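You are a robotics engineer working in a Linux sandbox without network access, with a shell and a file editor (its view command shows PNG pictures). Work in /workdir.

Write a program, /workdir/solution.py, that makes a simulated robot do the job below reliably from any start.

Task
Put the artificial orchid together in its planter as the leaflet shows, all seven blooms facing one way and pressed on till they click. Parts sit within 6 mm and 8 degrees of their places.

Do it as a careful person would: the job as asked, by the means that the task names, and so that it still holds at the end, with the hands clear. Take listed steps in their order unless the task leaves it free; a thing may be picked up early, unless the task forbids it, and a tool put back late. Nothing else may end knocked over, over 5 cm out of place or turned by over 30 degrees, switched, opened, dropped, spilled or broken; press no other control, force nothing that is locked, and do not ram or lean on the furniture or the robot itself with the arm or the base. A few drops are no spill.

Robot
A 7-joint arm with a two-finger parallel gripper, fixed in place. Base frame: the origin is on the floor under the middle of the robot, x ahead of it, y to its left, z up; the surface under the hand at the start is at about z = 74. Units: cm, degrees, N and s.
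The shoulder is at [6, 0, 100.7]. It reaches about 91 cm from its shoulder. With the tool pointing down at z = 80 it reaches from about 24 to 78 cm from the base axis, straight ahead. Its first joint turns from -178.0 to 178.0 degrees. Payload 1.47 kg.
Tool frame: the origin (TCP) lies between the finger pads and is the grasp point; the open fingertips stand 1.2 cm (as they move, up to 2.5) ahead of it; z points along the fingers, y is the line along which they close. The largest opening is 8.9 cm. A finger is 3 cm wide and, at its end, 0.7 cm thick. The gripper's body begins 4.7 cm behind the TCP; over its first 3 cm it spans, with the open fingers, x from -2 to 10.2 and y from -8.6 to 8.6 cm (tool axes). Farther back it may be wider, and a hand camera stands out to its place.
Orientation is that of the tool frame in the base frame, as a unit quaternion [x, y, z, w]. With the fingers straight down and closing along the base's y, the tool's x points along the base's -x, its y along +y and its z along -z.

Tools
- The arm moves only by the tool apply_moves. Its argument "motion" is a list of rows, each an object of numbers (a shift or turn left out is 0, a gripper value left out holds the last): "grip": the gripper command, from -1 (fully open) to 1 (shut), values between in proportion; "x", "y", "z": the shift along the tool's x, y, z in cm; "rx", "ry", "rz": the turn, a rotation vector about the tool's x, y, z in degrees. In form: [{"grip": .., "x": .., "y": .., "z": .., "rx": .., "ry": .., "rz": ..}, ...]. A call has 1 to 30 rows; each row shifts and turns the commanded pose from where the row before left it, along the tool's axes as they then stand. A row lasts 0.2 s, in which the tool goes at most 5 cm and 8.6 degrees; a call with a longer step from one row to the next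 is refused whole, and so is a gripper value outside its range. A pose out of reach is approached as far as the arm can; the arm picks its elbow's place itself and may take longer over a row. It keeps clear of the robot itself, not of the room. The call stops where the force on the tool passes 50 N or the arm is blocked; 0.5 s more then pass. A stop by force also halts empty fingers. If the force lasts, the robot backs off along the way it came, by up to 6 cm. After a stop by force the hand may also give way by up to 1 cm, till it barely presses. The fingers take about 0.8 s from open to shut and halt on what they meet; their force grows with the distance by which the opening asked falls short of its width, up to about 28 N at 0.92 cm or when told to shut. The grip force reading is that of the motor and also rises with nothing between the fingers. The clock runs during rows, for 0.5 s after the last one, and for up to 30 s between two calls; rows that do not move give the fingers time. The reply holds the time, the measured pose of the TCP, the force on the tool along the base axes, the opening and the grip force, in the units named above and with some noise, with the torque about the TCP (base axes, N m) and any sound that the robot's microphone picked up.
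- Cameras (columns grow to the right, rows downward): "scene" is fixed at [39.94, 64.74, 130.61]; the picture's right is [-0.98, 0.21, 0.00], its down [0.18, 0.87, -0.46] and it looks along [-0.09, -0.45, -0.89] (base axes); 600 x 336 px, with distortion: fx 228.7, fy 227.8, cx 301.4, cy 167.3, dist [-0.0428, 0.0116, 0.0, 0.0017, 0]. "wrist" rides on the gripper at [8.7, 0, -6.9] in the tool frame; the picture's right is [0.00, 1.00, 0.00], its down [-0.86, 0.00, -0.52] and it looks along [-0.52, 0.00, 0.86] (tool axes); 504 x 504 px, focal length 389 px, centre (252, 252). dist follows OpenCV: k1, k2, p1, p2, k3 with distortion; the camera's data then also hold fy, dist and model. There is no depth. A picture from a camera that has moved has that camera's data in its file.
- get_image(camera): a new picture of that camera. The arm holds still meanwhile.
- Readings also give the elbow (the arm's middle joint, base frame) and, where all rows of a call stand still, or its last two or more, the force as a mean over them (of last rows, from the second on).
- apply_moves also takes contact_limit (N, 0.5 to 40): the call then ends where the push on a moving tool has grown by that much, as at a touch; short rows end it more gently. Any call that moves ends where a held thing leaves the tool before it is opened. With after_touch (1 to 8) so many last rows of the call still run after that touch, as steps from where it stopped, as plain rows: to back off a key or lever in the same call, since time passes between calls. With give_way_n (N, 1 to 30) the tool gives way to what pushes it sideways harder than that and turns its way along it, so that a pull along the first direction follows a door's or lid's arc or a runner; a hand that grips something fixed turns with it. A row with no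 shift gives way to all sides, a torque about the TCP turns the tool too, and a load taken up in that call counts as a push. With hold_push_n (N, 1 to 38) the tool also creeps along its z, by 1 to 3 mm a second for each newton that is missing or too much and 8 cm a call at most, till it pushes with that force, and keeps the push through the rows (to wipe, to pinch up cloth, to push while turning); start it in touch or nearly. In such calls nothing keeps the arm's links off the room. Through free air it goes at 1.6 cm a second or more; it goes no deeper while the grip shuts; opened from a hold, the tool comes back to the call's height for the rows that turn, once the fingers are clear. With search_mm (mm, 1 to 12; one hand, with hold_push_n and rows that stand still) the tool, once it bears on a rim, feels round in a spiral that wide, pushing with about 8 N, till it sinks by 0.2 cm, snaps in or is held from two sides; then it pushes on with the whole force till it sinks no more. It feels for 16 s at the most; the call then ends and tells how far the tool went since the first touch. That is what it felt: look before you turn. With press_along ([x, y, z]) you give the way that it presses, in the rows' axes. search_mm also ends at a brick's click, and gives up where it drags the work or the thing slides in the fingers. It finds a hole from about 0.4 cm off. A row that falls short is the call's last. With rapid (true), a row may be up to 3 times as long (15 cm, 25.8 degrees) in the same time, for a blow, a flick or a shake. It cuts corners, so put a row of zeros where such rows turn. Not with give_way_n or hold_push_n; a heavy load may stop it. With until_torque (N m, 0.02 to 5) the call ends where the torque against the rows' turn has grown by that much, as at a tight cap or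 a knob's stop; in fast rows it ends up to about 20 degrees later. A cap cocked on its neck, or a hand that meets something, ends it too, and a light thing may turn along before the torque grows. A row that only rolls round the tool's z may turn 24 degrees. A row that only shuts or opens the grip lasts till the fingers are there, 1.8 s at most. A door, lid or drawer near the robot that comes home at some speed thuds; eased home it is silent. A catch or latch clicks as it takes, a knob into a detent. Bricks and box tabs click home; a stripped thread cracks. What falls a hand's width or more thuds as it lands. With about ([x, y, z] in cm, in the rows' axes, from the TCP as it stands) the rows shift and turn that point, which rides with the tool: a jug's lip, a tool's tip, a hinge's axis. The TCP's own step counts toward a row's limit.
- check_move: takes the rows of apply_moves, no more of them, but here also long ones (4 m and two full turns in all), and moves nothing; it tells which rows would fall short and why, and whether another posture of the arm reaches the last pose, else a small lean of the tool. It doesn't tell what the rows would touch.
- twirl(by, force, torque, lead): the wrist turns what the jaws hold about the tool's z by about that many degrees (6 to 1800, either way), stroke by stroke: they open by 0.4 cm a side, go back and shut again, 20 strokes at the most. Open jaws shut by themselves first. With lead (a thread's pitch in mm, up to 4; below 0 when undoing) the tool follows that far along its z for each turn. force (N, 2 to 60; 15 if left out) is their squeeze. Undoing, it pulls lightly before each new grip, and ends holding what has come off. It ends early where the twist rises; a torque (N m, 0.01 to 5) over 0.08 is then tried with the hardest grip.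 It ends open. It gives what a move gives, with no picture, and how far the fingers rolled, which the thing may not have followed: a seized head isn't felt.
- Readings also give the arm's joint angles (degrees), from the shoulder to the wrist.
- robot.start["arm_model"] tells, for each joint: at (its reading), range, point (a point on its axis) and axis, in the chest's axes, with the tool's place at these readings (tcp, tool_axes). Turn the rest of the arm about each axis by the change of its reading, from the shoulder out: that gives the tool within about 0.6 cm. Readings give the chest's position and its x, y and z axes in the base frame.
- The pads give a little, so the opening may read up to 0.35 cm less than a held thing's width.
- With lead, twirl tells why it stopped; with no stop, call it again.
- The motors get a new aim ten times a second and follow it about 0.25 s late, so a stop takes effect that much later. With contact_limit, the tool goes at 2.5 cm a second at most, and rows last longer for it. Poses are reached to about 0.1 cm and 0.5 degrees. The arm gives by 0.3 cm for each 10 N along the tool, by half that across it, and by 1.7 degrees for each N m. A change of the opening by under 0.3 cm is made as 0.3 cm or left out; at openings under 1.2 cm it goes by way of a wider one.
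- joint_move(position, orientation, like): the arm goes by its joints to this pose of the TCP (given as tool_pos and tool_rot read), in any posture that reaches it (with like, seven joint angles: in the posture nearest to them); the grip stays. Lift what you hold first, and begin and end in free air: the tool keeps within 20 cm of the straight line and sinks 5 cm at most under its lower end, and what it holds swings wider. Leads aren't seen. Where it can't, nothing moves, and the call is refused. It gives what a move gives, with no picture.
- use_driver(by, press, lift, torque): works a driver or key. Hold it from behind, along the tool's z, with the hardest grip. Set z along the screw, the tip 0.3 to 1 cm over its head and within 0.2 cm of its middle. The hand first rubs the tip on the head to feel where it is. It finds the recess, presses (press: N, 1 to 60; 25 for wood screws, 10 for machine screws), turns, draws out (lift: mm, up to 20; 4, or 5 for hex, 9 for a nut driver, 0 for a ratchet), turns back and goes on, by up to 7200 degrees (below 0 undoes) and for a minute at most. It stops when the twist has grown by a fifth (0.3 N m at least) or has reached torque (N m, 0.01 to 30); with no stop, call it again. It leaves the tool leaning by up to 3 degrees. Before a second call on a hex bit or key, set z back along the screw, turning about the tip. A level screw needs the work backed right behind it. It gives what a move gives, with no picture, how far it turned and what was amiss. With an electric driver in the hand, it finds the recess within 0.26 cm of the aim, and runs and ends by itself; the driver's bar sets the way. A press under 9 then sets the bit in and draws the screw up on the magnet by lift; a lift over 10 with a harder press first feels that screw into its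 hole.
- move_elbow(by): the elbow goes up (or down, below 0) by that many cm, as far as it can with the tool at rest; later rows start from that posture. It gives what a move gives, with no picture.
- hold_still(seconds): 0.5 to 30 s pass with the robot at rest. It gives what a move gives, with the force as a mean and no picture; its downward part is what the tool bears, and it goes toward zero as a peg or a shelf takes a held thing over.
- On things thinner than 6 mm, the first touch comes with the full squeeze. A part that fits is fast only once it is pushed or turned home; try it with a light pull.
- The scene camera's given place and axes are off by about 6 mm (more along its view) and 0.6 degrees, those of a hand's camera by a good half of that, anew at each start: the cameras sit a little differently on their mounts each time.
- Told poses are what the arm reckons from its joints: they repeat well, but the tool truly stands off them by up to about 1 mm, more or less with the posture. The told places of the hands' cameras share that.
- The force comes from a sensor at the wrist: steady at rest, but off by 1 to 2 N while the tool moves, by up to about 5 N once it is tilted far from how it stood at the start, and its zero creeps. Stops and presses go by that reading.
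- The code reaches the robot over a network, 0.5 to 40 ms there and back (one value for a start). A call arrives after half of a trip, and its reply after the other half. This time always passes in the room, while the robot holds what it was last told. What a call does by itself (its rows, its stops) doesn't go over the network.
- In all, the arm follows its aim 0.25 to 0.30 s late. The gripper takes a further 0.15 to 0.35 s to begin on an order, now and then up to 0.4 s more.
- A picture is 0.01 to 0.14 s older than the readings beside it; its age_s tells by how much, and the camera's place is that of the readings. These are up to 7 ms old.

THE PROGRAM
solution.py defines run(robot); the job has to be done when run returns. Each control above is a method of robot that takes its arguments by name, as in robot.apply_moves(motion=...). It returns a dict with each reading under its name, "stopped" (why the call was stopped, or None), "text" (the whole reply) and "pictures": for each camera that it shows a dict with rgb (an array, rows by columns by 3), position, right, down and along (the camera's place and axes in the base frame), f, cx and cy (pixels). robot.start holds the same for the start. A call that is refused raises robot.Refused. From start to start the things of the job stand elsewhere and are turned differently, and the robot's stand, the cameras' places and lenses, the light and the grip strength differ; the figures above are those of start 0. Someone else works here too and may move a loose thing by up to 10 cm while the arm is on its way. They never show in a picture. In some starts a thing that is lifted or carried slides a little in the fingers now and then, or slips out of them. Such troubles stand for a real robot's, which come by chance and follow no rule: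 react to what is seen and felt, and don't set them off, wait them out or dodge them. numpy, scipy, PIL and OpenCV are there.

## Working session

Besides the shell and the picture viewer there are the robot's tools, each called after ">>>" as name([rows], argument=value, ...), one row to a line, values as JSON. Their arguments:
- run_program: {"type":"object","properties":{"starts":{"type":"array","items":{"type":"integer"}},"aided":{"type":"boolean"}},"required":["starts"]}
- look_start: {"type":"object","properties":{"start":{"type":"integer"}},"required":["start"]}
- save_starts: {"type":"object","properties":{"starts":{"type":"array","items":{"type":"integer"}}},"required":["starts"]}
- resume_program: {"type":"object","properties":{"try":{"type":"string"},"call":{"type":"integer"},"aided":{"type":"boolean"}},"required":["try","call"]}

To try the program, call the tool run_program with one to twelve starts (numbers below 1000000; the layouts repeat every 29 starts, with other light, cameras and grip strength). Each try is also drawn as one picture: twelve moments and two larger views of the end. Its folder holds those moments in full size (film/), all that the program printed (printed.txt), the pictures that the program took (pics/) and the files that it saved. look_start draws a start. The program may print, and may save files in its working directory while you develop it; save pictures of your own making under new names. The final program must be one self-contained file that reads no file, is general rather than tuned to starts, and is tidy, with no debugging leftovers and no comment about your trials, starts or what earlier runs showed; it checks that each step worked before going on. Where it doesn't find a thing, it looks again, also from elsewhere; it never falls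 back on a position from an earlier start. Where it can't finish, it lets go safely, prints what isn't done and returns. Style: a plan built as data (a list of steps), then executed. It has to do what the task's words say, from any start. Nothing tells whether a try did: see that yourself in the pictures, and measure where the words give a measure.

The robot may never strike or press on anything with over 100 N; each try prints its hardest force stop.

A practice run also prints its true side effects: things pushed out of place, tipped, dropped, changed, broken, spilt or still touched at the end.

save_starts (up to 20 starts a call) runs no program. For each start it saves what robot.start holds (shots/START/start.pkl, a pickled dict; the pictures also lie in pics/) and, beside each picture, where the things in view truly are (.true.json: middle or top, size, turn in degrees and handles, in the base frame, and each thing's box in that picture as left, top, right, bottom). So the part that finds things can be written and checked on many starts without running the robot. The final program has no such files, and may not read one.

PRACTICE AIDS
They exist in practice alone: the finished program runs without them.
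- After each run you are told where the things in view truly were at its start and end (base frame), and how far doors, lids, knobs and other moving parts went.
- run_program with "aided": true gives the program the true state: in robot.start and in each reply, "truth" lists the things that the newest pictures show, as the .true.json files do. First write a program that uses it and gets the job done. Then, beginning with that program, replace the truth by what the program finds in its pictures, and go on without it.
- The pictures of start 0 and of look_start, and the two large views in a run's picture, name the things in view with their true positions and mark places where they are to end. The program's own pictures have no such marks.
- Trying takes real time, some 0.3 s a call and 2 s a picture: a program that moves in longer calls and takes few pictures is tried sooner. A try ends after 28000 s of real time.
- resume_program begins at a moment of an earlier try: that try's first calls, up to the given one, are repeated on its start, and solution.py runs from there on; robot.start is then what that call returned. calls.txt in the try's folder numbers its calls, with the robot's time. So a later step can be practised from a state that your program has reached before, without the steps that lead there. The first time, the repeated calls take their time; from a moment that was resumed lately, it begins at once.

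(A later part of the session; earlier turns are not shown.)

>>> run_program(starts=[53,54,55,56], aided=true)

```text
start 53: the program ran to its end; ended at 1515 s after 1042 calls; force stops 0; side effects: none; picture: runs/042_start53/film.png
truly, at the start (base frame, cm): stone planter middle [55.5, 1.1, 77.5], turned 18.0 degrees; moss block middle [34.3, 2.3, 76.0], turned -60.0 degrees; long leaf middle [63.8, 16.2, 75.3], turned 48.0 degrees; long leaf middle [53.2, 38.8, 75.3], turned -176.0 degrees; short leaf middle [51.1, 21.4, 75.2], turned 9.0 degrees; short leaf middle [40.7, 18.2, 75.2], turned 130.0 degrees; short flower spike middle [55.7, -26.7, 82.7], turned -99.0 degrees; tall flower spike middle [61.2, -27.3, 86.7], turned -99.0 degrees; orchid bloom middle [44.9, -14.4, 78.5], turned -93.0 degrees; orchid bloom middle [44.5, -21.2, 78.5], turned -93.0 degrees; orchid bloom middle [44.1, -28.0, 78.5], turned -93.0 degrees; orchid bloom middle [43.8, -34.7, 78.5], turned -93.0 degrees; orchid bloom middle [37.9, -17.4, 78.5], turned -93.0 degrees; orchid bloom middle [37.5, -24.2, 78.5], turned -93.0 degrees; orchid bloom middle [37.2, -31.0, 78.5], turned -93.0 degrees; leaf block middle [43.3, 33.1, 75.5], turned -91.0 degrees
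truly, at the end (base frame, cm): stone planter middle [55.5, 1.1, 77.5], turned 18.0 degrees; moss block middle [55.5, 1.1, 80.4], turned -162.0 degrees; long leaf middle [43.5, -2.8, 84.2], turned -162.0 degrees; long leaf middle [67.5, 5.1, 84.2], turned 18.0 degrees; short leaf middle [57.2, -4.0, 84.2], turned -72.0 degrees; short leaf middle [53.8, 6.3, 84.2], turned 108.0 degrees; short flower spike middle [66.0, 4.7, 88.2], turned -162.0 degrees; tall flower spike middle [47.5, -1.5, 92.2], turned -162.0 degrees; orchid bloom middle [55.9, 1.5, 103.0], turned -162.0 degrees; orchid bloom middle [40.8, -3.5, 102.6], turned -162.0 degrees; orchid bloom middle [45.7, -1.8, 105.0], turned -162.0 degrees; orchid bloom middle [71.4, 6.7, 95.3], turned -162.0 degrees; orchid bloom middle [61.5, 3.5, 97.3], turned -162.0 degrees; orchid bloom middle [66.5, 5.1, 97.2], turned -162.0 degrees; orchid bloom middle [50.7, -0.2, 105.0], turned -162.0 degrees; leaf block middle [43.0, 32.8, 75.5], turned -93.0 degrees
Looking again: the long leaf is not where it was.
Looking again: the long leaf slipped out of the hand.
Looking again: the long leaf slipped out of the hand.
Looking again: the short spike met something on its way.
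Looking again: the short spike met something on its way.
The orchid is put together.

start 54: the program ran to its end; ended at 1214 s after 841 calls; force stops 0; side effects: none; picture: runs/042_start54/film.png
truly, at the start (base frame, cm): stone planter middle [46.6, 3.9, 77.5], turned -93.0 degrees; moss block middle [31.1, 4.0, 76.0], turned -158.0 degrees; long leaf middle [62.1, 10.1, 76.5], turned -95.0 degrees; long leaf middle [47.2, 33.6, 78.7], turned 90.0 degrees; short leaf middle [37.8, 42.0, 75.2], turned -120.0 degrees; short leaf middle [59.8, 30.4, 75.2], turned 117.0 degrees; short flower spike middle [54.4, -26.0, 82.7], turned -92.0 degrees; tall flower spike middle [59.9, -25.9, 86.7], turned -92.0 degrees; orchid bloom middle [34.7, -12.9, 78.5], turned -75.0 degrees; orchid bloom middle [36.5, -19.5, 78.5], turned -75.0 degrees; orchid bloom middle [38.2, -26.0, 78.5], turned -75.0 degrees; orchid bloom middle [40.0, -32.6, 78.5], turned -75.0 degrees; orchid bloom middle [29.0, -18.0, 78.5], turned -75.0 degrees; orchid bloom middle [30.8, -24.5, 78.5], turned -75.0 degrees; orchid bloom middle [32.6, -31.1, 78.5], turned -75.0 degrees; leaflet middle [76.9, -1.2, 87.3], turned -85.0 degrees
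truly, at the end (base frame, cm): stone planter middle [46.0, 4.1, 77.5], turned -88.0 degrees; moss block middle [46.0, 4.1, 80.4], turned 92.0 degrees; long leaf middle [46.4, -8.5, 84.2], turned -88.0 degrees; long leaf middle [45.6, 16.7, 84.2], turned 92.0 degrees; short leaf middle [40.6, 3.9, 84.2], turned -178.0 degrees; short leaf middle [51.4, 4.3, 84.2], turned 2.0 degrees; short flower spike middle [45.5, 15.1, 88.2], turned -88.0 degrees; tall flower spike middle [46.0, -4.3, 92.2], turned -88.0 degrees; orchid bloom middle [45.3, 10.5, 97.3], turned -88.0 degrees; orchid bloom middle [45.3, 4.6, 103.0], turned -88.0 degrees; orchid bloom middle [45.4, -0.9, 104.9], turned -88.0 degrees; orchid bloom middle [45.6, -6.2, 105.0], turned -88.0 degrees; orchid bloom middle [45.0, 21.0, 95.3], turned -89.0 degrees; orchid bloom middle [45.1, 15.8, 97.2], turned -89.0 degrees; orchid bloom middle [45.8, -11.3, 102.6], turned -88.0 degrees
Looking again: the short leaf slipped out of the hand.
Looking again: the tall spike is not where it was.
The orchid is put together.

start 55: the program ran to its end; ended at 1016 s after 735 calls; force stops 0; side effects: none; picture: runs/042_start55/film.png
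truly, at the start (base frame, cm): stone planter middle [54.3, 3.3, 77.5], turned 67.0 degrees; moss block middle [35.3, 4.5, 76.0], turned 177.0 degrees; long leaf middle [31.3, 23.3, 75.3], turned -156.0 degrees; long leaf middle [60.1, 37.4, 78.7], turned 92.0 degrees; short leaf middle [44.3, 18.8, 75.2], turned 115.0 degrees; short leaf middle [41.9, 37.0, 75.2], turned 91.0 degrees; short flower spike middle [53.7, -25.4, 82.7], turned -89.0 degrees; tall flower spike middle [59.3, -24.9, 86.7], turned -89.0 degrees; orchid bloom middle [44.0, -12.9, 78.5], turned -95.0 degrees; orchid bloom middle [43.4, -19.6, 78.5], turned -95.0 degrees; orchid bloom middle [42.8, -26.4, 78.5], turned -95.0 degrees; orchid bloom middle [42.1, -33.2, 78.5], turned -95.0 degrees; orchid bloom middle [36.9, -15.6, 78.5], turned -95.0 degrees; orchid bloom middle [36.3, -22.4, 78.5], turned -95.0 degrees; orchid bloom middle [35.7, -29.2, 78.5], turned -95.0 degrees; leaf block middle [56.6, 33.2, 75.5], turned -88.0 degrees
truly, at the end (base frame, cm): stone planter middle [55.8, 9.5, 77.5], turned 66.0 degrees; moss block middle [55.8, 9.5, 80.4], turned 66.0 degrees; long leaf middle [50.8, -2.1, 84.2], turned -114.0 degrees; long leaf middle [60.9, 21.0, 84.2], turned 66.0 degrees; short leaf middle [50.9, 11.7, 84.2], turned 156.0 degrees; short leaf middle [60.8, 7.3, 84.2], turned -24.0 degrees; short flower spike middle [51.5, -0.7, 88.2], turned 66.0 degrees; tall flower spike middle [59.3, 17.1, 92.2], turned 66.0 degrees; orchid bloom middle [53.7, 3.4, 97.3], turned 66.0 degrees; orchid bloom middle [58.3, 13.8, 105.0], turned 67.0 degrees; orchid bloom middle [60.4, 18.7, 105.0], turned 67.0 degrees; orchid bloom middle [49.5, -6.2, 95.3], turned 64.0 degrees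; orchid bloom middle [51.6, -1.5, 97.2], turned 64.0 degrees; orchid bloom middle [56.1, 8.9, 103.0], turned 66.0 degrees; orchid bloom middle [62.4, 23.4, 102.6], turned 67.0 degrees; spike block middle [56.4, -23.3, 75.5], turned -89.0 degrees
Looking again: the tall spike is not where it was.
The orchid is put together.

start 56: the program ran to its end; ended at 1769 s after 1059 calls; force stops 0; side effects: none; picture: runs/042_start56/film.png
truly, at the start (base frame, cm): stone planter middle [54.0, 41.3, 77.5], turned 72.0 degrees; moss block middle [44.5, 24.4, 76.0], turned 138.0 degrees; long leaf middle [41.4, 63.0, 75.3], turned -145.0 degrees; long leaf middle [34.7, 42.1, 75.3], turned -126.0 degrees; short leaf middle [11.6, 47.4, 73.9], turned 107.0 degrees; short leaf middle [15.8, 65.7, 75.2], turned 29.0 degrees; short flower spike middle [77.8, 24.2, 82.7], turned -30.0 degrees; tall flower spike middle [80.3, 29.2, 86.7], turned -30.0 degrees; orchid bloom middle [60.6, 29.2, 78.5], turned -46.0 degrees; orchid bloom middle [65.3, 24.3, 78.5], turned -46.0 degrees; orchid bloom middle [70.0, 19.4, 78.5], turned -46.0 degrees; orchid bloom middle [74.8, 14.5, 78.5], turned -46.0 degrees; orchid bloom middle [58.1, 22.0, 78.5], turned -46.0 degrees; orchid bloom middle [62.8, 17.1, 78.5], turned -46.0 degrees; orchid bloom middle [67.5, 12.2, 78.5], turned -46.0 degrees; bloom peg block middle [65.2, 19.4, 75.9], turned -46.0 degrees
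truly, at the end (base frame, cm): stone planter middle [44.3, 32.0, 77.5], turned 72.0 degrees; moss block middle [44.3, 31.9, 80.4], turned 72.0 degrees; long leaf middle [40.4, 19.9, 84.2], turned -108.0 degrees; long leaf middle [48.3, 43.9, 84.2], turned 72.0 degrees; short leaf middle [39.2, 33.7, 84.2], turned 162.0 degrees; short leaf middle [49.5, 30.3, 84.2], turned -18.0 degrees; short flower spike middle [47.7, 42.5, 88.2], turned -108.0 degrees; tall flower spike middle [26.1, 38.6, 74.6], turned -96.0 degrees; orchid bloom middle [47.5, 43.2, 97.2], turned -109.0 degrees; orchid bloom middle [65.2, 24.2, 78.5], turned -46.0 degrees; orchid bloom middle [70.0, 19.4, 78.5], turned -46.0 degrees; orchid bloom middle [74.7, 14.5, 78.5], turned -46.0 degrees; orchid bloom middle [49.2, 48.1, 95.3], turned -109.0 degrees; orchid bloom middle [45.9, 38.2, 97.3], turned -108.0 degrees; orchid bloom middle [67.5, 12.2, 78.5], turned -46.0 degrees; leaf block middle [31.2, 58.6, 75.5], turned -45.0 degrees
Looking again: the tall spike does not go into its place.
Looking again: the tall spike does not go into its place.
Looking again: the tall spike does not go into its place.
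Looking again: the tall spike does not go into its place.
Looking again: the hand has no way to put a tall spike in its place.
Looking again: the hand has no way to put a tall spike in its place.
Not done: the moss has 0 of 1 of the part "tall spike".
Not done: the tall spike has 0 of 4 of the part "bloom".
The orchid has not passed its last check.
```

```bash
cd /workdir && python tmp/sum.py 042 b; cat tmp/st.py tmp/sh3.py tmp/top.py
```

```text
== 042_start53
59 moss sides0 0/0>planter c42: w5.59 S(0.03 0.00 0°) !the long leaf is not where it was@147
215 long leaf faces0 12/67>moss c114: w1.08 {stopped in row 5: the held thing left the tool; the commande} !the long leaf slipped out of the hand@235
348 long leaf faces0 10/67>moss c177: w1.01 {stopped in row 6: the held thing left the tool; the commande} !the long leaf slipped out of the hand@369
425 long leaf faces-20 4/71>moss c369: w1.13 t-0.15 S(0.06 0.05 0°)
764 short spike bend0 13/15>moss c112: w0.6 t-2.41 f17s(-0.09 none) t-0.04 !the short spike met something on its way@862
 !the short spike met something on its way@914
1515.2  END cpu 249 14
== 042_start54
401 short leaf faces0 7/72>moss c243: w1.04 {the held thing left the tool; the commanded pose is now the } !the short leaf slipped out of the hand@431
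489 short leaf collar0 42/73>room c468: w1.36 <#66_hold short leaf ((0.16, 211), (0.65, 69), 159)> t-0.07
713 bloom cap0 2/1>short spike c48: w1.44 t-0.66 f18s(-0.19 none) {snap} S(0.55 -0.32 1°)
887 tall spike bend0 13/15>moss c21: <#108 tall spike (0.24, 223)> !the tall spike is not where it was@897
1213.6  END cpu 207 14
== 042_start55
190 long leaf faces0 9/66>moss c108: w0.91 R R t-2.53 f7s(-2.28) S(0.09 0.02 1°)
512 bloom cap0 2/1>short spike c105: w1.44 t-0.75 f18s(-0.29 none) {snap} S(0.48 -0.36 2°)
684 tall spike bend0 2/0>moss c16: <#86 tall spike (0.31, 266)> !the tall spike is not where it was@696
1015.7  END cpu 164 14
== 042_start56
782 tall spike stem0 45/45>moss c211: w0.6 t-2.24 f10s(-0.44) t-2.29 f17s(-0.03 none) t-2.36 f17s(-0.03 none) t-2.38 f17s(-0.01 none) !the tall spike does not go into its place@972
 t-2.22 f17s(0.0 none) t-2.22 f17s(-0.48 none) t-2.32 f17s(-0.02 none) t-2.24 f11s(-0.4) !the tall spike does not go into its place@1177
 t-2.26 f9s(-0.72) t-2.34 f15s(-0.55) t-2.21 f17s(-0.48 none) t-1.6 !the tall spike does not go into its place@1379
 R R t-1.65 t-2.16 f17s(-0.46 none) t-2.34 f6s(-0.67) t-2.15 f10s(-0.74) !the tall spike does not go into its place@1570
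 R R t-0.01 !the hand has no way to put a tall spike in its place@1654
1698 tall spike stem0 1/0>room c355: w0.6 t0.04 !the hand has no way to put a tall spike in its place@1762
1769.4  END cpu 349 9
exec(open('/workdir/tmp/lib.py').read())
import io
_src=open('/workdir/src/log.py').read();exec(_src[_src.index('class _U('):_src.index('import io')])
def state(run,i):
    run=run.replace('/','_start');P=pickle.load(open(rd(run)+'/pics.pkl','rb'))[i]
    class R: start=P[2]
    j=Job(R);d,g=_U(io.BytesIO(P[6])).load();j.__dict__.update(d);j.arm.grip=g
    if hasattr(j.ground,'points'): j.ground=ConvexHull(j.ground.points).equations
    for t in j.things: t.__dict__.setdefault('missed',[])
    if j.carried: j.carried.__dict__.setdefault('blind',False);j.carried.__dict__.setdefault('attempts',0)
    return j
exec(open('/workdir/tmp/lib.py').read())
# usage: cols run:i,j,k[@zoom] ...
cols=int(sys.argv[1]);ims=[];names=[];plain=False
for a in sys.argv[2:]:
    if a=='plain': plain=True;continue
    run,sel=a.split(':');z=float(sel.split('@')[1]) if '@' in sel else 1;run=run.replace('/','_start')
    for i in map(int,sel.split('@')[0].split(',')):
        v,th=picview(run,i);S=1 if z==1 and cols>2 else 2 if z<2 else 4
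        im=draw(v,[] if plain else [t for t in th if t.kind!='leaflet'],S)
        if z>1:
            c=[t for t in th if isinstance(t.shape,Part)];c=min(c,key=lambda t:t.distance(v.tool[None,:3,3]+v.tool[:3,2])[0])
            q=(v.project(c.place-(0 if c.kind=='bloom' else 1.5)*Z)*S).astype(int);R=int(252*S/z);q=np.clip(q,R,504*S-R);im=im[q[1]-R:q[1]+R,q[0]-R:q[0]+R]
        ims.append(cv2.resize(im,(504,504) if cols>2 else (800,800),interpolation=cv2.INTER_AREA));names.append(f'{run[-2:]} #{i} {v.name} c{v.call}')
sheet(ims,'/workdir/tmp/a.png',cols,min(1.1,3.4/cols) if cols>2 else 1,names)
exec(open('/workdir/tmp/st.py').read())
def top(j,S=6,tools=()):
    im=np.full((130*S,130*S,3),40,'u1');P=lambda p:np.c_[(95-p[:,1])*S,(110-p[:,0])*S].astype(np.int32)
    for r in (45,60,75): cv2.circle(im,(95*S,110*S),r*S,(70,70,70),1)
    L=[(apply(t.T,p),t) for t in j.things[1:] for p in t.shape.pieces]
    for p,t in sorted(L,key=lambda x:x[0][:,2].max()):
        c={'planter':(220,220,220),'moss':(40,120,90),'leaflet':(160,160,160),'rack':(120,170,200),'leaf':(60,150,40),'spike':(30,220,200),'bloom':(200,100,230) if t.seat else (0,0,255)}[t.sort]
        cv2.fillConvexPoly(im,cv2.convexHull(P(p)),c)
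    G=grid(range(-20,110,2),range(-35,95,2))
    if j.ground is not None: cv2.polylines(im,[cv2.convexHull(P(G[j.inland(G)>0]))],1,(255,100,0),1)
    return im
def npics(run): return len(pickle.load(open(rd(run.replace('/','_start'))+'/pics.pkl','rb')))
if __name__=='__main__' and sys.argv[0].endswith('top.py'):
    ims=[]
    for a in sys.argv[1:]:
        run,i=a.split(':');j=state(run,int(i));ims.append(top(j,5));cv2.putText(ims[-1],a,(5,20),0,.6,(0,255,255),1)
        for t in j.things:
            if isinstance(t.shape,Part) and not t.seat: print(a,t.kind,t.middle.round(1),'up',t.T[2,:3].round(2))
    cv2.imwrite('/workdir/tmp/a.png',np.hstack(ims))
```

```bash
cd /workdir && awk '$1>=770 && $1<=975' runs/042_start56/log.txt | cut -c1-190 | head -70
```

```text
 770.0       move  left [-0.02 -0.01 -0.15] F [2.1 1.8 8.8] w 1.44 
 771.2       move  left [-0.06 -0.03 -0.18] F [2.2 2.2 9.7] w 1.44 
 772.3       move  left [-0.04 -0.11 -0.11] F [ 2.4  2.8 11.6] w 1.44 
 773.5       move  left [ 0.05 -0.04 -0.16] F [ 2.4  3.2 13. ] w 1.44 
 773.5       !! apply_moves call 539 None ['heard: snap'] F [2.8, 4.2, 14.4] w 1.44
 774.7       move  left [ 0.04 -0.01 -0.1 ] F [ 2.8  4.2 14.4] w 1.44 
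 775.9       move  left [0.04 0.19 0.55] F [2.3 1.9 8.3] w 1.44 
 777.1       move  left [-0.03  0.03  0.35] F [1.3 0.4 4.5] w 1.44 
 778.3       move  left [0.05 0.06 0.15] F [1.8 0.6 3.3] w 1.44 
 778.3    release seat:short spike[8.3,0.0,13.5]90
 778.3       SEATED bloom cap short spike [ 0.08 -0.16 -0.08 -0.47 -0.09 -0.22]
 781.9      #96 track bloom True (0.98, 96) [-0.01  0.06 -0.  ] [ 0.3  0.7 -0.7] err [-0.3  0.1 -0. ]
 781.9  fit_parts tall spike moss 1
 781.9    plan tall spike[75.5,31.9,77.0] [1] -> <tall spike[75.5,31.9,77.0] stem0 lean 45/45 seat:moss[-3.0,0.0,0.0]180 cost 211> (5s)
 781.9   choose tall spike [1] -> <tall spike[75.5,31.9,77.0] stem0 lean 45/45 seat:moss[-3.0,0.0,0.0]180 cost 211> (5s)
 781.9   pick <tall spike[75.5,31.9,77.0] stem0 lean 45/45 seat:moss[-3.0,0.0,0.0]180 cost 211>
 799.6     #97 track spike rack True (1.0, 24) [ 0.08  0.02 -0.  ] [-0.  -0.   0.1] err [-0. -0.  0.]
 799.6     #97 track tall spike True (0.98, 187) [-0.    0.01 -0.  ] [-0.   0.   0.1] err [ 0.  -0.1  0.1]
 803.1      move 4 left [-0.01  0.01 -0.01] F [ 0.9 -0.6  0.8] w 1.76 
 803.1      shut w 0.6 F [0.9, -0.6, 0.8]
 807.3     #98 track_hold tall spike True ((0.96, 51), (1.0, 53), 73) [ 0.02 -0.02  0.04] [ 0.3 -0.1 -0. ] err [-0.  -0.1  0.1]
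 807.3    plan tall spike[75.5,32.0,81.5] [1] -> <tall spike[75.5,32.0,81.5] stem0 lean 45/45 seat:moss[-3.0,0.0,0.0]180 cost 102> 
 807.3   choose tall spike [1] -> <tall spike[75.5,32.0,81.5] stem0 lean 45/45 seat:moss[-3.0,0.0,0.0]180 cost 102> 
 807.3   place seat:moss[-3.0,0.0,0.0]180
 825.2     #99 track_hold tall spike True ((1.0, 50), (1.0, 52), 73) [-0.77  0.23  0.12] [-15.1   0.1   3.8] err [ 2.  -0.6 -0.1]
 825.2     #99 track moss True (1.0, 9) [-0.02 -0.06 -0.01] [-0.  -0.1  0.7] err [-0.1  0.1  0. ]
 830.6     #100 track_hold tall spike True ((0.81, 131), (1.0, 58), 73) [ 1.57 -0.57 -0.19] [ 5.7 -0.1 -1.9] err [ 2.3 -0.9  0.1]
 830.6     #100 track moss True (1.0, 11) [-0.05 -0.03 -0.  ] [ 0.  -0.   0.8] err [-0.2  0.   0. ]
 836.6     #101 track_hold tall spike True ((0.94, 132), (1.0, 132), 73) [-0.61  0.19  0.14] [-5.9 -0.2 -0.6] err [ 2.7 -0.9 -0. ]
 836.6     #101 track moss True (1.0, 34) [-0.02 -0.01 -0.01] [-0.  -0.   0.3] err [-0.2  0.  -0. ]
 841.4      move 2 left [-0.01 -0.03 -2.24] F [ 0.6 -0.2  1.3] w 0.6 STOP
 841.4      !! apply_moves call 580 stopped in row 3: it sank and bears again, or is held from two sides; the commanded pose is now the measured one [] F [1.3, -0.4, 1.5] w 0.6
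 851.6      feel 10s ['[-0.15, -0.4, -0.44]', 'it sank and bears again, or is held from']
 852.6      #102 track_hold tall spike True ((0.97, 143), (0.97, 121), 3) [-0. -0.  0.] [ 0. -0. -0.] err [ 2.7 -0.9  0.2]
 854.2       move 8 left [ 0.03 -0.05 -1.68] F [ 1.2 -0.3  1.1] w 0.6 STOP
 855.2      #103 track_hold tall spike True ((0.96, 141), (0.97, 117), 3) [-0. -0. -0.] [-0. -0. -0.] err [ 2.8 -0.8  0.3]
 855.2    push_home seat:moss[-3.0,0.0,0.0]180 2.27 -> False 
 860.3     #104 track_hold tall spike True ((0.92, 156), (1.0, 53), 73) [-0. -0. -0.] [-0. -0. -0.] err [ 2.7 -0.8  0.4]
 860.3     #104 track moss None (0.0, 0) [0. 0. 0.] [0. 0. 0.] err [-0.2  0.1 -0. ]
 866.4     #105 track_hold tall spike True ((0.94, 156), (1.0, 62), 73) [-0.54  0.15  0.1 ] [-3.7 -0.1 -0.1] err [ 2.8 -0.8  0.4]
 866.4     #105 track moss True (1.0, 19) [-0.   -0.02  0.01] [0.  0.  0.4] err [-0.2  0.1  0. ]
 871.1      move 2 left [ 0.01 -0.03 -2.29] F [ 0.8 -0.4  1.6] w 0.6 STOP
 887.9      feel 17s ['[0.25, 0.04, -0.03]']
 892.7     #106 track_hold tall spike True ((0.9, 160), (0.98, 51), 73) [ 0.78 -0.22 -0.06] [ 3.5  0.1 -0.1] err [ 3.  -0.9  0.5]
 892.7     #106 track moss None (0.0, 0) [0. 0. 0.] [0. 0. 0.] err [-0.2  0.1  0. ]
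 899.3     #107 track_hold tall spike True ((0.91, 162), (0.98, 58), 73) [-0.56  0.16  0.09] [-2.8 -0.1 -0.4] err [ 2.8 -0.8  0.4]
 899.3     #107 track moss True (1.0, 21) [ 0.03 -0.01 -0.01] [-0.  0. -0.] err [-0.2  0.1 -0. ]
 904.4      move 2 left [-0.07 -0.04 -2.36] F [ 0.8 -0.5  1.4] w 0.6 STOP
 921.5      feel 17s ['[-0.2, -0.21, -0.03]']
 926.3     #108 track_hold tall spike True ((0.92, 166), (1.0, 53), 73) [-0. -0.  0.] [ 0. -0. -0.] err [ 2.9 -0.8  0.6]
 926.3     #108 track moss None (0.0, 0) [0. 0. 0.] [0. 0. 0.] err [-0.2  0.1 -0. ]
 933.0     #109 track_hold tall spike True ((0.92, 166), (0.98, 129), 73) [ 0. -0.  0.] [ 0. -0. -0.] err [ 2.9 -0.8  0.6]
 933.0     #109 track moss True (1.0, 30) [ 0.01 -0.02 -0.  ] [ 0.  -0.  -0.1] err [-0.2  0.1 -0. ]
 938.1      move 2 left [-0.03 -0.03 -2.38] F [ 1.  -0.7  1.3] w 0.6 STOP
 955.3      feel 17s ['[0.13, 0.16, -0.01]']
 960.1     #110 track_hold tall spike True ((0.92, 166), (0.98, 51), 73) [-0. -0.  0.] [ 0. -0. -0.] err [ 2.8 -0.8  0.6]
 960.1     #110 track moss None (0.0, 0) [0. 0. 0.] [0. 0. 0.] err [-0.2  0.1 -0. ]
 966.7     #111 track_hold tall spike True ((0.9, 166), (0.98, 131), 73) [ 0.57 -0.16 -0.07] [ 2.6  0.1 -0.4] err [ 2.9 -0.8  0.4]
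 966.7     #111 track moss True (0.97, 37) [-0.   -0.01 -0.01] [-0.  -0.   0.1] err [-0.2  0.1 -0. ]
 971.5    TROUBLE the tall spike does not go into its place
 971.5  survey
```

```bash
cd /workdir && python tmp/sh3.py 3 042/56:97,98,99,100,101,102
```

```text
(no output)
```

View /workdir/tmp/a.png

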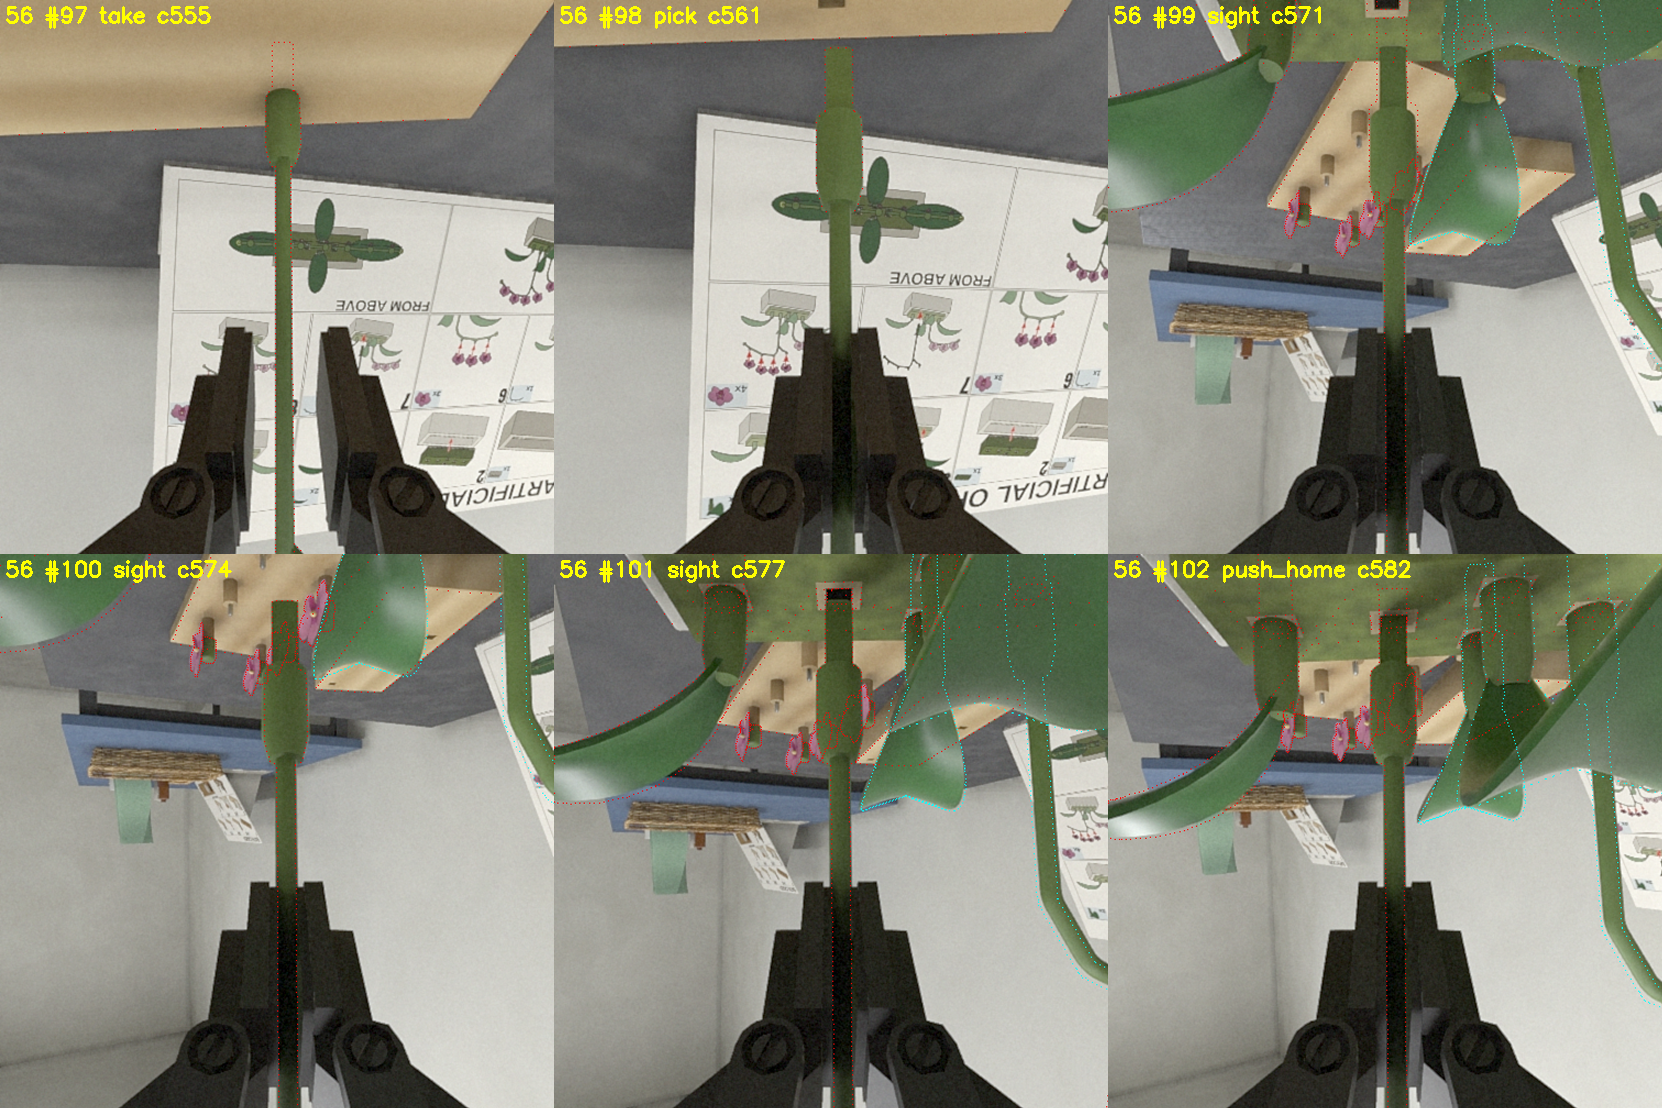

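```bash
cd /workdir && awk '$1>=120 && $1<=450' runs/042_start53/log.txt | grep -v " plan" | cut -c1-200 | head -70; echo; awk '$1>=400 && $1<=432' runs/042_start54/log.txt | grep -v " plan" | cut -c1-200
```

```text
 124.7     go [7] -> False 
 124.7     go [7] -> False 
 134.5     go [6] -> False 
 134.5     go [6] -> False 
 134.5     go [7] -> False 
 147.0     go [3] -> False 
 147.0     go [4] -> False 
 147.0     go [7] -> False 
 147.0     TROUBLE the long leaf is not where it was
 147.0  survey
 179.2    #29 track leaf rack True (1.0, 476) [-0.01 -0.04 -0.03] [-0.  0. -0.] 
 179.2    #29 track bloom rack True (1.0, 149) [-0.01 -0.    0.01] [-0.  0. -0.] 
 179.2    #29 track leaflet True ((0.7, 153), (0.67, 154), 25) [-0.02  0.17 -0.45] [0.  0.  0.2] 
 179.2    #29 track spike rack True (0.99, 168) [-0.03  0.01 -0.04] [-0.  0. -0.] err [-0.  0.  0.]
 179.2    #29 track moss True (0.98, 1000) [ 0.05 -0.01  0.03] [0.  0.  0.1] err [-0. -0.  0.]
 179.2    #29 track short leaf True (0.87, 660) [-0.01 -0.01 -0.  ] [-0.2  0.   0.3] err [-0.1 -0.1  0.1]
 179.2    #29 track short leaf True (0.91, 809) [ 0.   -0.01  0.04] [ 0.3  0.1 -0.1] err [0.  0.  0.1]
 179.2    #29 track long leaf True (0.95, 778) [ 0.01  0.01 -0.01] [-0.7  0.2  0.1] err [-0.   0.   0.2]
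 179.2  make_room
 179.2  fit_parts long leaf moss 2
 179.2    examine long leaf[59.3,37.3,75.1]
 203.0    examine long leaf[48.6,13.0,75.1]
 206.9     go [7] -> False 
 215.2   choose long leaf [2] -> <long leaf[48.6,13.0,74.9] faces0 lean 12/67 seat:moss[-6.6,0.0,0.0]180 cost 114> (6s)
 215.2   pick <long leaf[48.6,13.0,74.9] faces0 lean 12/67 seat:moss[-6.6,0.0,0.0]180 cost 114>
 228.6     #34 track long leaf True (0.99, 262) [0.03 0.01 0.1 ] [-0.   0.8 -0.5] err [0.1 0.  0.1]
 231.8      move 4 left [ 0.01  0.03 -0.06] F [ 0.  -0.1  0.4] w 2.23 
 231.8      shut w 1.08 F [0.0, -0.7, 1.6]
 233.2      !! apply_moves call 161 stopped in row 5: the held thing left the tool; the commanded pose is now the measured one [] F [-0.2, 0.0, -0.1] w 0.0
 234.6    TROUBLE the long leaf slipped out of the hand
 234.6  survey
 265.3    #43 track leaf rack True (1.0, 502) [ 0.01  0.01 -0.01] [0. 0. 0.] 
 265.3    #43 track bloom rack True (1.0, 197) [ 0.    0.   -0.01] [-0.  0. -0.] 
 265.3    #43 track leaflet True (0.9, 157) [ 0.08 -0.11  0.  ] [-0.   0.  -0.1] 
 265.3    #43 track spike rack True (0.99, 182) [ 0.01  0.02 -0.  ] [-0. -0.  0.] err [-0.  0.  0.]
 265.3    #43 track moss True (1.0, 1034) [ 0.05 -0.02  0.03] [0.  0.  0.1] err [-0. -0.  0.]
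 265.3    #43 track short leaf True (0.91, 584) [ 0.01 -0.02  0.  ] [0.2 0.2 0.6] err [-0.1 -0.1  0.2]
 265.3    #43 track short leaf True (0.91, 509) [0.01 0.01 0.02] [ 0.   0.3 -0.2] err [0.  0.1 0.1]
 265.3    #43 track long leaf True (0.92, 859) [-0.   -0.05  0.02] [ 0. -0. -0.] err [-0.   0.   0.1]
 265.3  make_room
 265.3  fit_parts long leaf moss 2
 265.3    examine long leaf[48.3,13.6,75.1]
 291.8   choose long leaf [2] -> <long leaf[48.3,13.7,75.0] faces0 lean 12/67 seat:moss[-6.6,0.0,0.0]180 cost 114> (3s)
 291.8   pick <long leaf[48.3,13.7,75.0] faces0 lean 12/67 seat:moss[-6.6,0.0,0.0]180 cost 114>
 304.4     #46 track long leaf True (0.98, 263) [-0.02  0.03  0.07] [0.1 0.5 0.3] err [0.1 0.  0.1]
 307.7      move 4 left [ 0.02 -0.03  0.06] F [-0.2  0.1  0.4] w 2.23 
 307.7      shut w 1.03 F [-0.1, -0.7, 1.5]
 311.9     #47 track_hold long leaf True ((0.11, 212), (1.0, 238), 57) [-0.31  0.37  0.35] [8.1 1.  5.5] err [0.1 0.1 0. ]
 311.9   choose long leaf [2] -> <long leaf[47.9,14.1,79.9] faces0 lean 12/75 seat:moss[-6.6,0.0,0.0]180 cost 42> 
 311.9   place seat:moss[-6.6,0.0,0.0]180
 324.6     #48 track_hold long leaf True ((0.93, 236), (0.93, 240), 57) [-0.  0.  0.] [ 0. -0. -0.] err [-0.1  0.   0. ]
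 324.6     #48 track moss True (0.98, 46) [ 0.03 -0.08  0.01] [-0.  0. -0.] err [-0.  -0.1  0. ]
 329.8     #49 track_hold long leaf True ((0.93, 236), (0.94, 222), 57) [ 0.  0. -0.] [ 0.  0. -0.] err [-0.1  0.  -0. ]
 329.8     #49 track moss True (0.99, 89) [-0. -0.  0.] [-0. -0. -0.] err [-0.  -0.1  0. ]
 335.6     #50 track_hold long leaf True ((0.93, 236), (0.96, 240), 57) [ 0.01 -0.03 -0.  ] [0.8 0.1 0.1] err [ 0. -0. -0.]
 335.6     #50 track moss True (0.92, 124) [ 0.01  0.   -0.01] [-0. -0.  0.] err [-0.  -0.1  0. ]
 341.0      move 2 left [-0.05 -0.06 -0.15] F [-0.2  0.3  0.7] w 1.01 STOP
 342.0      #51 track_hold long leaf True ((0.56, 216), (0.97, 216), 57) [-0.03  0.2  -0.02] [0.3 0.4 0.1] err [-0.   0.2 -0.1]
 342.0    push_home seat:moss[-6.6,0.0,0.0]180 2.27 -> True 
 342.0    release seat:moss[-6.6,0.0,0.0]180
 342.0       SEATED long leaf faces moss [-0.11 -0.23  0.03  0.25  0.33 -0.17]
 347.8      #52 track long leaf True (0.96, 245) [-0.04 -0.01 -0.01] [ 0.4  1.5 -0.1] err [-0.  -0.1  0.1]
 347.8   choose long leaf [1] -> <long leaf[59.3,37.3,75.0] faces0 lean 10/67 seat:moss[6.6,0.0,0.0]0 cost 177> 
 347.8   pick <long leaf[59.3,37.3,75.0] faces0 lean 10/67 seat:moss[6.6,0.0,0.0]0 cost 177>
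 362.6     #53 track long leaf True (1.0, 248) [-0.02  0.02  0.01] [-0.2  0.3  0. ] err [-0.1  0.   0.1]
 365.9      move 4 left [-0.05  0.07  0.1 ] F [-0.3  0.   0.2] w 2.21 
 365.9      shut w 1.01 F [-0.2, -0.2, 0.6]
 367.3      !! apply_moves call 257 stopped in row 6: the held thing left the tool; the commanded pose is now the measured one [] F [0.1, -0.2, 0.3] w 0.0
 368.7    TROUBLE the long leaf slipped out of the hand
 368.7  survey

 401.2      #51 track short leaf True (0.94, 180) [-0.04 -0.01 -0.04] [ 0.2  1.4 -0.1] err [-0.1 -0.1  0.1]
 401.2   choose short leaf [1] -> <short leaf[59.9,26.0,74.9] faces0 lean 7/72 seat:moss[0.0,1.4,0.0]90 cost 243> (3s)
 401.2   pick <short leaf[59.9,26.0,74.9] faces0 lean 7/72 seat:moss[0.0,1.4,0.0]90 cost 243>
 420.0     #52 track short leaf True (0.99, 207) [ 0.    0.04 -0.04] [-0.   0.1  0.8] err [0.  0.1 0.1]
 423.2      move 4 left [0.03 0.01 0.03] F [-0.1 -0.5 -0.1] w 2.16 
 423.2      shut w 1.04 F [0.2, -0.1, 0.7]
 427.4     #53 track_hold short leaf True ((0.33, 145), (1.0, 136), 57) [-0.13 -0.25  0.43] [ 2.   1.5 -2.6] err [-0.   0.1  0.1]
 427.4   choose short leaf [1] -> <short leaf[59.8,25.8,79.7] faces0 lean 7/74 seat:moss[0.0,1.4,0.0]90 cost 130> 
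 427.4   place seat:moss[0.0,1.4,0.0]90
 427.4       !! joint_move call 288 the held thing left the tool; the commanded pose is now the measured one ['heard: thud'] F [0.0, 0.1, -0.5] w 0.0
 430.8     TROUBLE the short leaf slipped out of the hand
 430.8  survey
```

```bash
cd /workdir && python tmp/sh3.py 3 042/53:34,47,53 042/54:52,53 042/53:50; grep -l "left the tool" runs/*/log.txt | head -30; grep -h -B8 "left the tool" runs/03*/log.txt | grep -E "pick|left the" | cut -c1-170
```

```text
runs/039_start46/log.txt
runs/042_start53/log.txt
runs/042_start54/log.txt
 830.0       !! joint_move call 552 the held thing left the tool; the commanded pose is now the measured one ['heard: thud'] F [0.3, 0.6, 0.1] w 0.0
```

View /workdir/tmp/a.png

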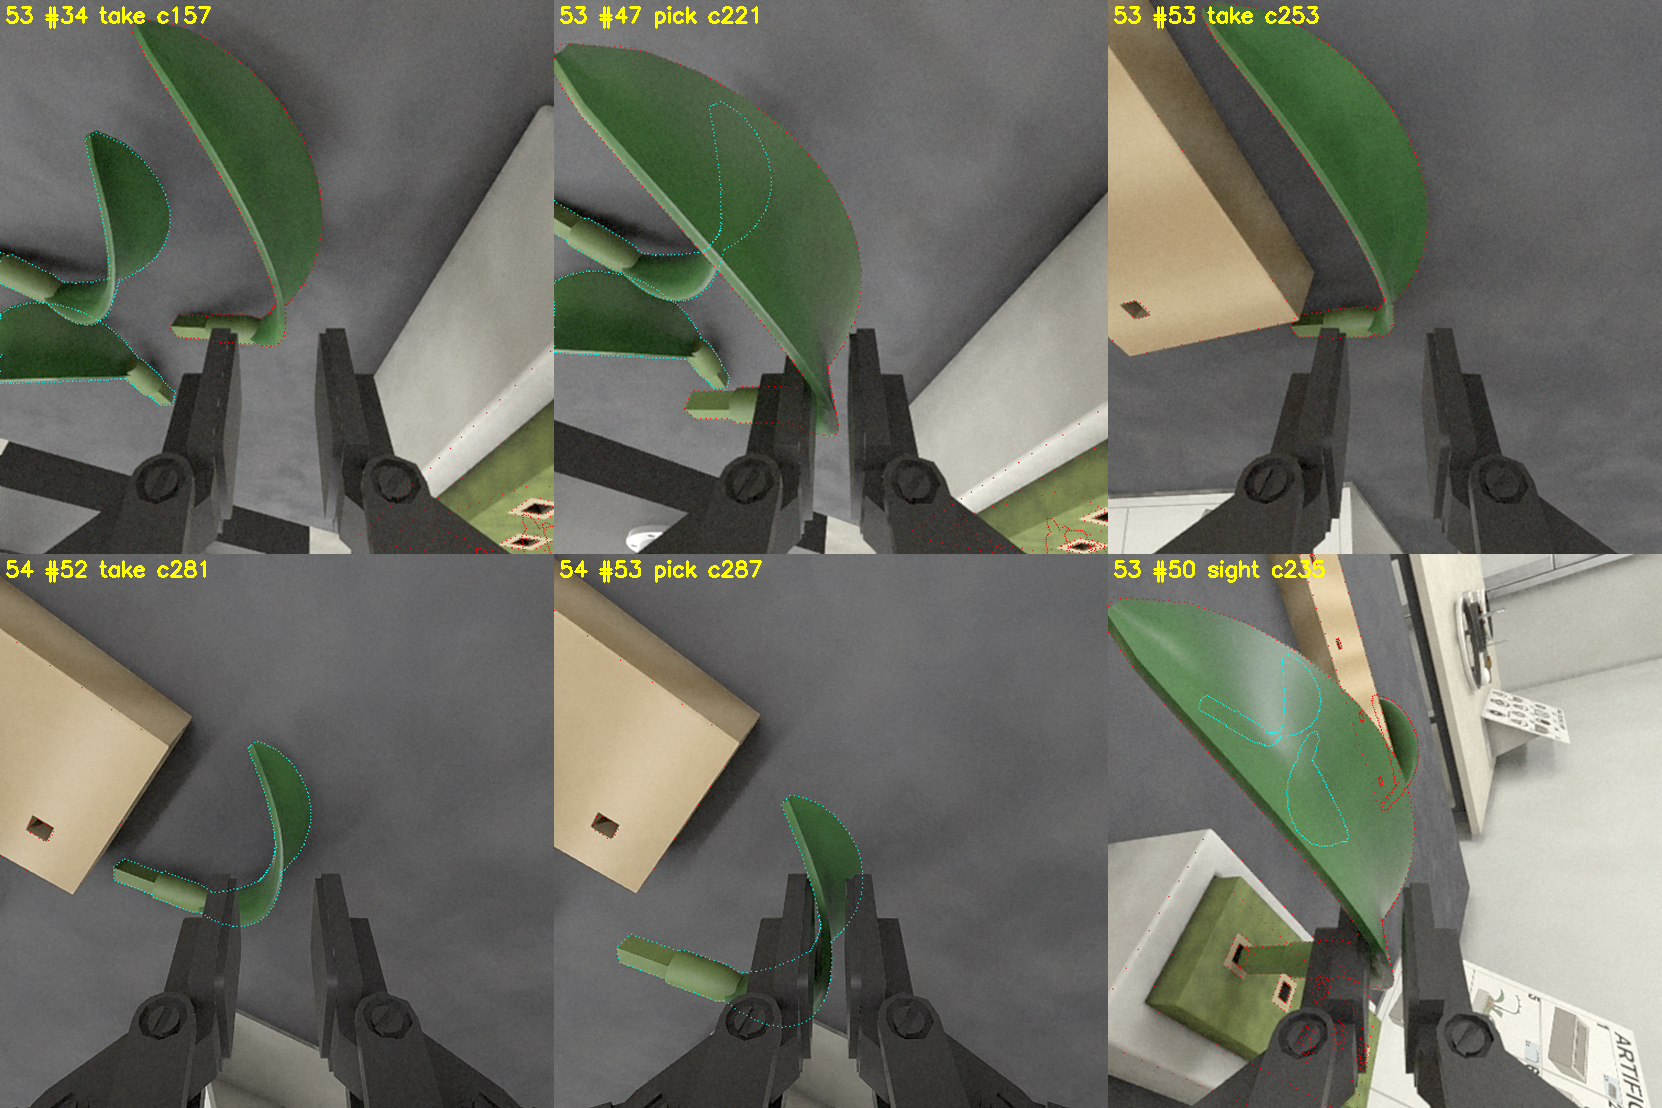

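```bash
cd /workdir && awk '$1>=764 && $1<=1000' runs/042_start53/log.txt | grep -v " plan" | grep -vE "track (leaf rack|bloom rack|leaflet|spike rack)" | cut -c1-180 | head -50; echo;  awk '$1>=887 && $1<=900' runs/042_start54/log.txt | grep -v " plan" | cut -c1-200; awk '$1>=684 && $1<=700' runs/042_start55/log.txt | grep -v " plan" | cut -c1-200
```

```text
 764.3      #103 track short leaf True (0.98, 162) [ 0.03 -0.03  0.02] [-0.5  0.9  0.2] err [-0.  -0.   0.1]
 764.3  make_room
 764.3  fit_parts short spike moss 1
 764.3   choose short spike [1] -> <short spike[54.4,-34.7,77.0] bend0 lean 13/15 seat:moss[3.0,0.0,0.0]0 cost 112> (4s)
 764.3   pick <short spike[54.4,-34.7,77.0] bend0 lean 13/15 seat:moss[3.0,0.0,0.0]0 cost 112>
 773.9     #104 track short spike True (1.0, 151) [ 0.01  0.03 -0.02] [ 0.1 -0.2 -0. ] err [-0.1  0.   0.1]
 777.2      move 4 left [ 0.01  0.14 -0.32] F [-0.8 -1.9  3.6] w 2.16 
 777.2      shut w 0.6 F [-0.7, -2.4, 5.4]
 781.2     #105 track_hold short spike True ((0.66, 129), (0.99, 134), 3) [-0.07  0.08 -0.03] [ 0.2 -0.3  0.4] err [-0.   0.1  0.1]
 781.2   choose short spike [1] -> <short spike[54.4,-34.3,81.2] bend0 lean 13/15 seat:moss[3.0,0.0,0.0]0 cost 38> 
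 781.2   place seat:moss[3.0,0.0,0.0]0
 791.1     #106 track_hold short spike True ((0.89, 135), (0.88, 134), 73) [-0.  0.  0.] [-0. -0.  0.] err [-0.   0.   0.1]
 791.1     #106 track moss True (1.0, 26) [-0.01  0.06  0.02] [-0.  -0.  -0.2] err [-0.1  0.   0. ]
 797.4     #107 track_hold short spike True ((0.8, 135), (0.85, 132), 73) [0.02 0.03 0.01] [ 0.1 -0.2  0.2] err [0.1 0.1 0.2]
 797.4     #107 track moss True (1.0, 54) [ 0.01  0.   -0.  ] [-0. -0. -0.] err [-0.1  0.1  0. ]
 804.5     #108 track_hold short spike True ((0.83, 135), (0.84, 135), 73) [-0.  0.  0.] [-0. -0.  0.] err [0.  0.1 0.2]
 804.5     #108 track moss True (1.0, 80) [-0. -0. -0.] [-0.  0. -0.] err [-0.1  0.   0. ]
 809.7      move 2 left [-0.04  0.05 -2.41] F [-0.3 -0.2  0.9] w 0.6 STOP
 827.1      feel 17s ['[-0.2, 0.0, -0.09]']
 831.9     #109 track_hold short spike True ((0.65, 135), (0.84, 141), 73) [-1.27 -0.18  0.42] [1.1 6.2 0.5] err [-0.3  0.1  0. ]
 831.9     #109 track moss True (1.0, 29) [-0.01 -0.01  0.01] [ 0. -0.  0.] err [-0.1  0.   0. ]
 839.3     #110 track_hold short spike True ((0.78, 141), (0.87, 136), 73) [ 0.51 -0.04 -0.24] [-1.  -2.1 -0.2] err [0.1 0.  0. ]
 839.3     #110 track moss True (1.0, 74) [ 0.01 -0.   -0.01] [0. 0. 0.] err [-0.1  0.   0. ]
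 845.6      move 2 left [-0.06 -0.   -0.04] F [-0.4  0.   1.2] w 0.6 
 846.6      #111 track_hold short spike True ((0.79, 135), (0.85, 143), 73) [-0.82 -0.18  0.45] [0.4 3.9 0.1] err [-0.4 -0.1 -0.1]
 846.6    push_home seat:moss[3.0,0.0,0.0]0 2.27 -> False (2s)
 854.3     #112 track_hold short spike True ((0.82, 140), (0.86, 138), 73) [-1.05 -0.26  0.74] [ 0.3  4.8 -0.2] err [-1.1 -0.2  0.1]
 854.3     #112 track moss True (1.0, 25) [-0.02  0.    0.  ] [-0.  -0.  -0.1] err [-0.1  0.   0. ]
 860.2      move 5 left [-0.13 -0.01 -0.72] F [-1.  -0.2  1.7] w 0.6 STOP
 862.4    TROUBLE the short spike met something on its way
 862.4  survey
 892.5    #121 track moss True (1.0, 268) [ 0.   -0.    0.02] [-0.   0.   0.1] err [-0.1  0.   0. ]
 892.5  make_room
 892.5  fit_parts long leaf moss 2
 892.5  fit_parts short leaf moss 2
 892.5  make_room
 892.5  fit_parts short spike moss 1
 892.5   choose short spike [1] -> <short spike[19.5,66.0,102.6] bend0 lean 22/28 seat:moss[3.0,0.0,0.0]0 cost 67> 
 892.5   place seat:moss[3.0,0.0,0.0]0
 901.5     #122 track_hold short spike True ((0.7, 144), (0.86, 154), 69) [-0.64 -0.14  0.07] [0.3 4.3 0.1] err [-0.6 -0.1  0.4]
 901.5     #122 track moss True (1.0, 41) [-0.01  0.02 -0.01] [-0.  0. -0.] err [-0.1  0.   0. ]
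 907.0     #123 track_hold short spike True ((0.81, 147), (0.89, 154), 73) [-0.53 -0.07  0.08] [0.5 2.2 0. ] err [-0.8 -0.1  0.1]
 907.0     #123 track moss True (1.0, 83) [-0.   -0.01 -0.  ] [ 0. -0.  0.] err [-0.1  0.   0. ]
 912.6      move 5 left [-0.08  0.03 -0.62] F [-0.3 -0.4  1.2] w 0.6 STOP
 914.4    TROUBLE the short spike met something on its way
 914.4  survey
 945.2    #132 track moss True (1.0, 244) [0.   0.01 0.01] [-0. -0.  0.] err [-0.1  0.   0. ]
 945.2  make_room
 945.2  fit_parts long leaf moss 2
 945.2  fit_parts short leaf moss 2

 887.0      #107 track bloom True (0.98, 96) [0.01 0.03 0.02] [ 0.2  0.6 -0.3] err [-0.2 -0.  -0.1]
 887.0  fit_parts tall spike moss 1
 887.0   choose tall spike [1] -> <tall spike[60.2,-20.3,77.0] bend0 lean 13/15 seat:moss[3.0,0.0,0.0]0 cost 21> (3s)
 887.0   pick <tall spike[60.2,-20.3,77.0] bend0 lean 13/15 seat:moss[3.0,0.0,0.0]0 cost 21>
 896.7     #108 track spike rack True (0.96, 47) [-0.02  0.15  0.  ] [-0.   0.  -0.2] err [-0.  -0.1  0. ]
 896.7     #108 track tall spike False (0.24, 223) [0. 0. 0.] [0. 0. 0.] err [ 0.3 -0.1  0.1]
 896.7    TROUBLE the tall spike is not where it was
 896.7  survey
 684.1      #85 track bloom True (0.98, 97) [-0.06 -0.01  0.01] [-0.2  0.3 -2. ] err [ 0.2 -0.1 -0.1]
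 684.1  fit_parts tall spike moss 1
 684.1   choose tall spike [1] -> <tall spike[59.1,-19.4,77.0] bend0 lean 2/0 seat:moss[3.0,0.0,0.0]0 cost 16> (3s)
 684.1   pick <tall spike[59.1,-19.4,77.0] bend0 lean 2/0 seat:moss[3.0,0.0,0.0]0 cost 16>
 696.2     #86 track spike rack True (0.98, 58) [-0.06  0.27  0.  ] [ 0.   0.  -0.3] err [-0.   0.1  0. ]
 696.2     #86 track tall spike False (0.31, 266) [0. 0. 0.] [0. 0. 0.] err [0.3 0.  0.1]
 696.2    TROUBLE the tall spike is not where it was
 696.2  survey
```

```bash
cd /workdir && python tmp/sh3.py 3 042/53:105,108,109,112 042/54:108 042/55:86
```

```text
(no output)
```

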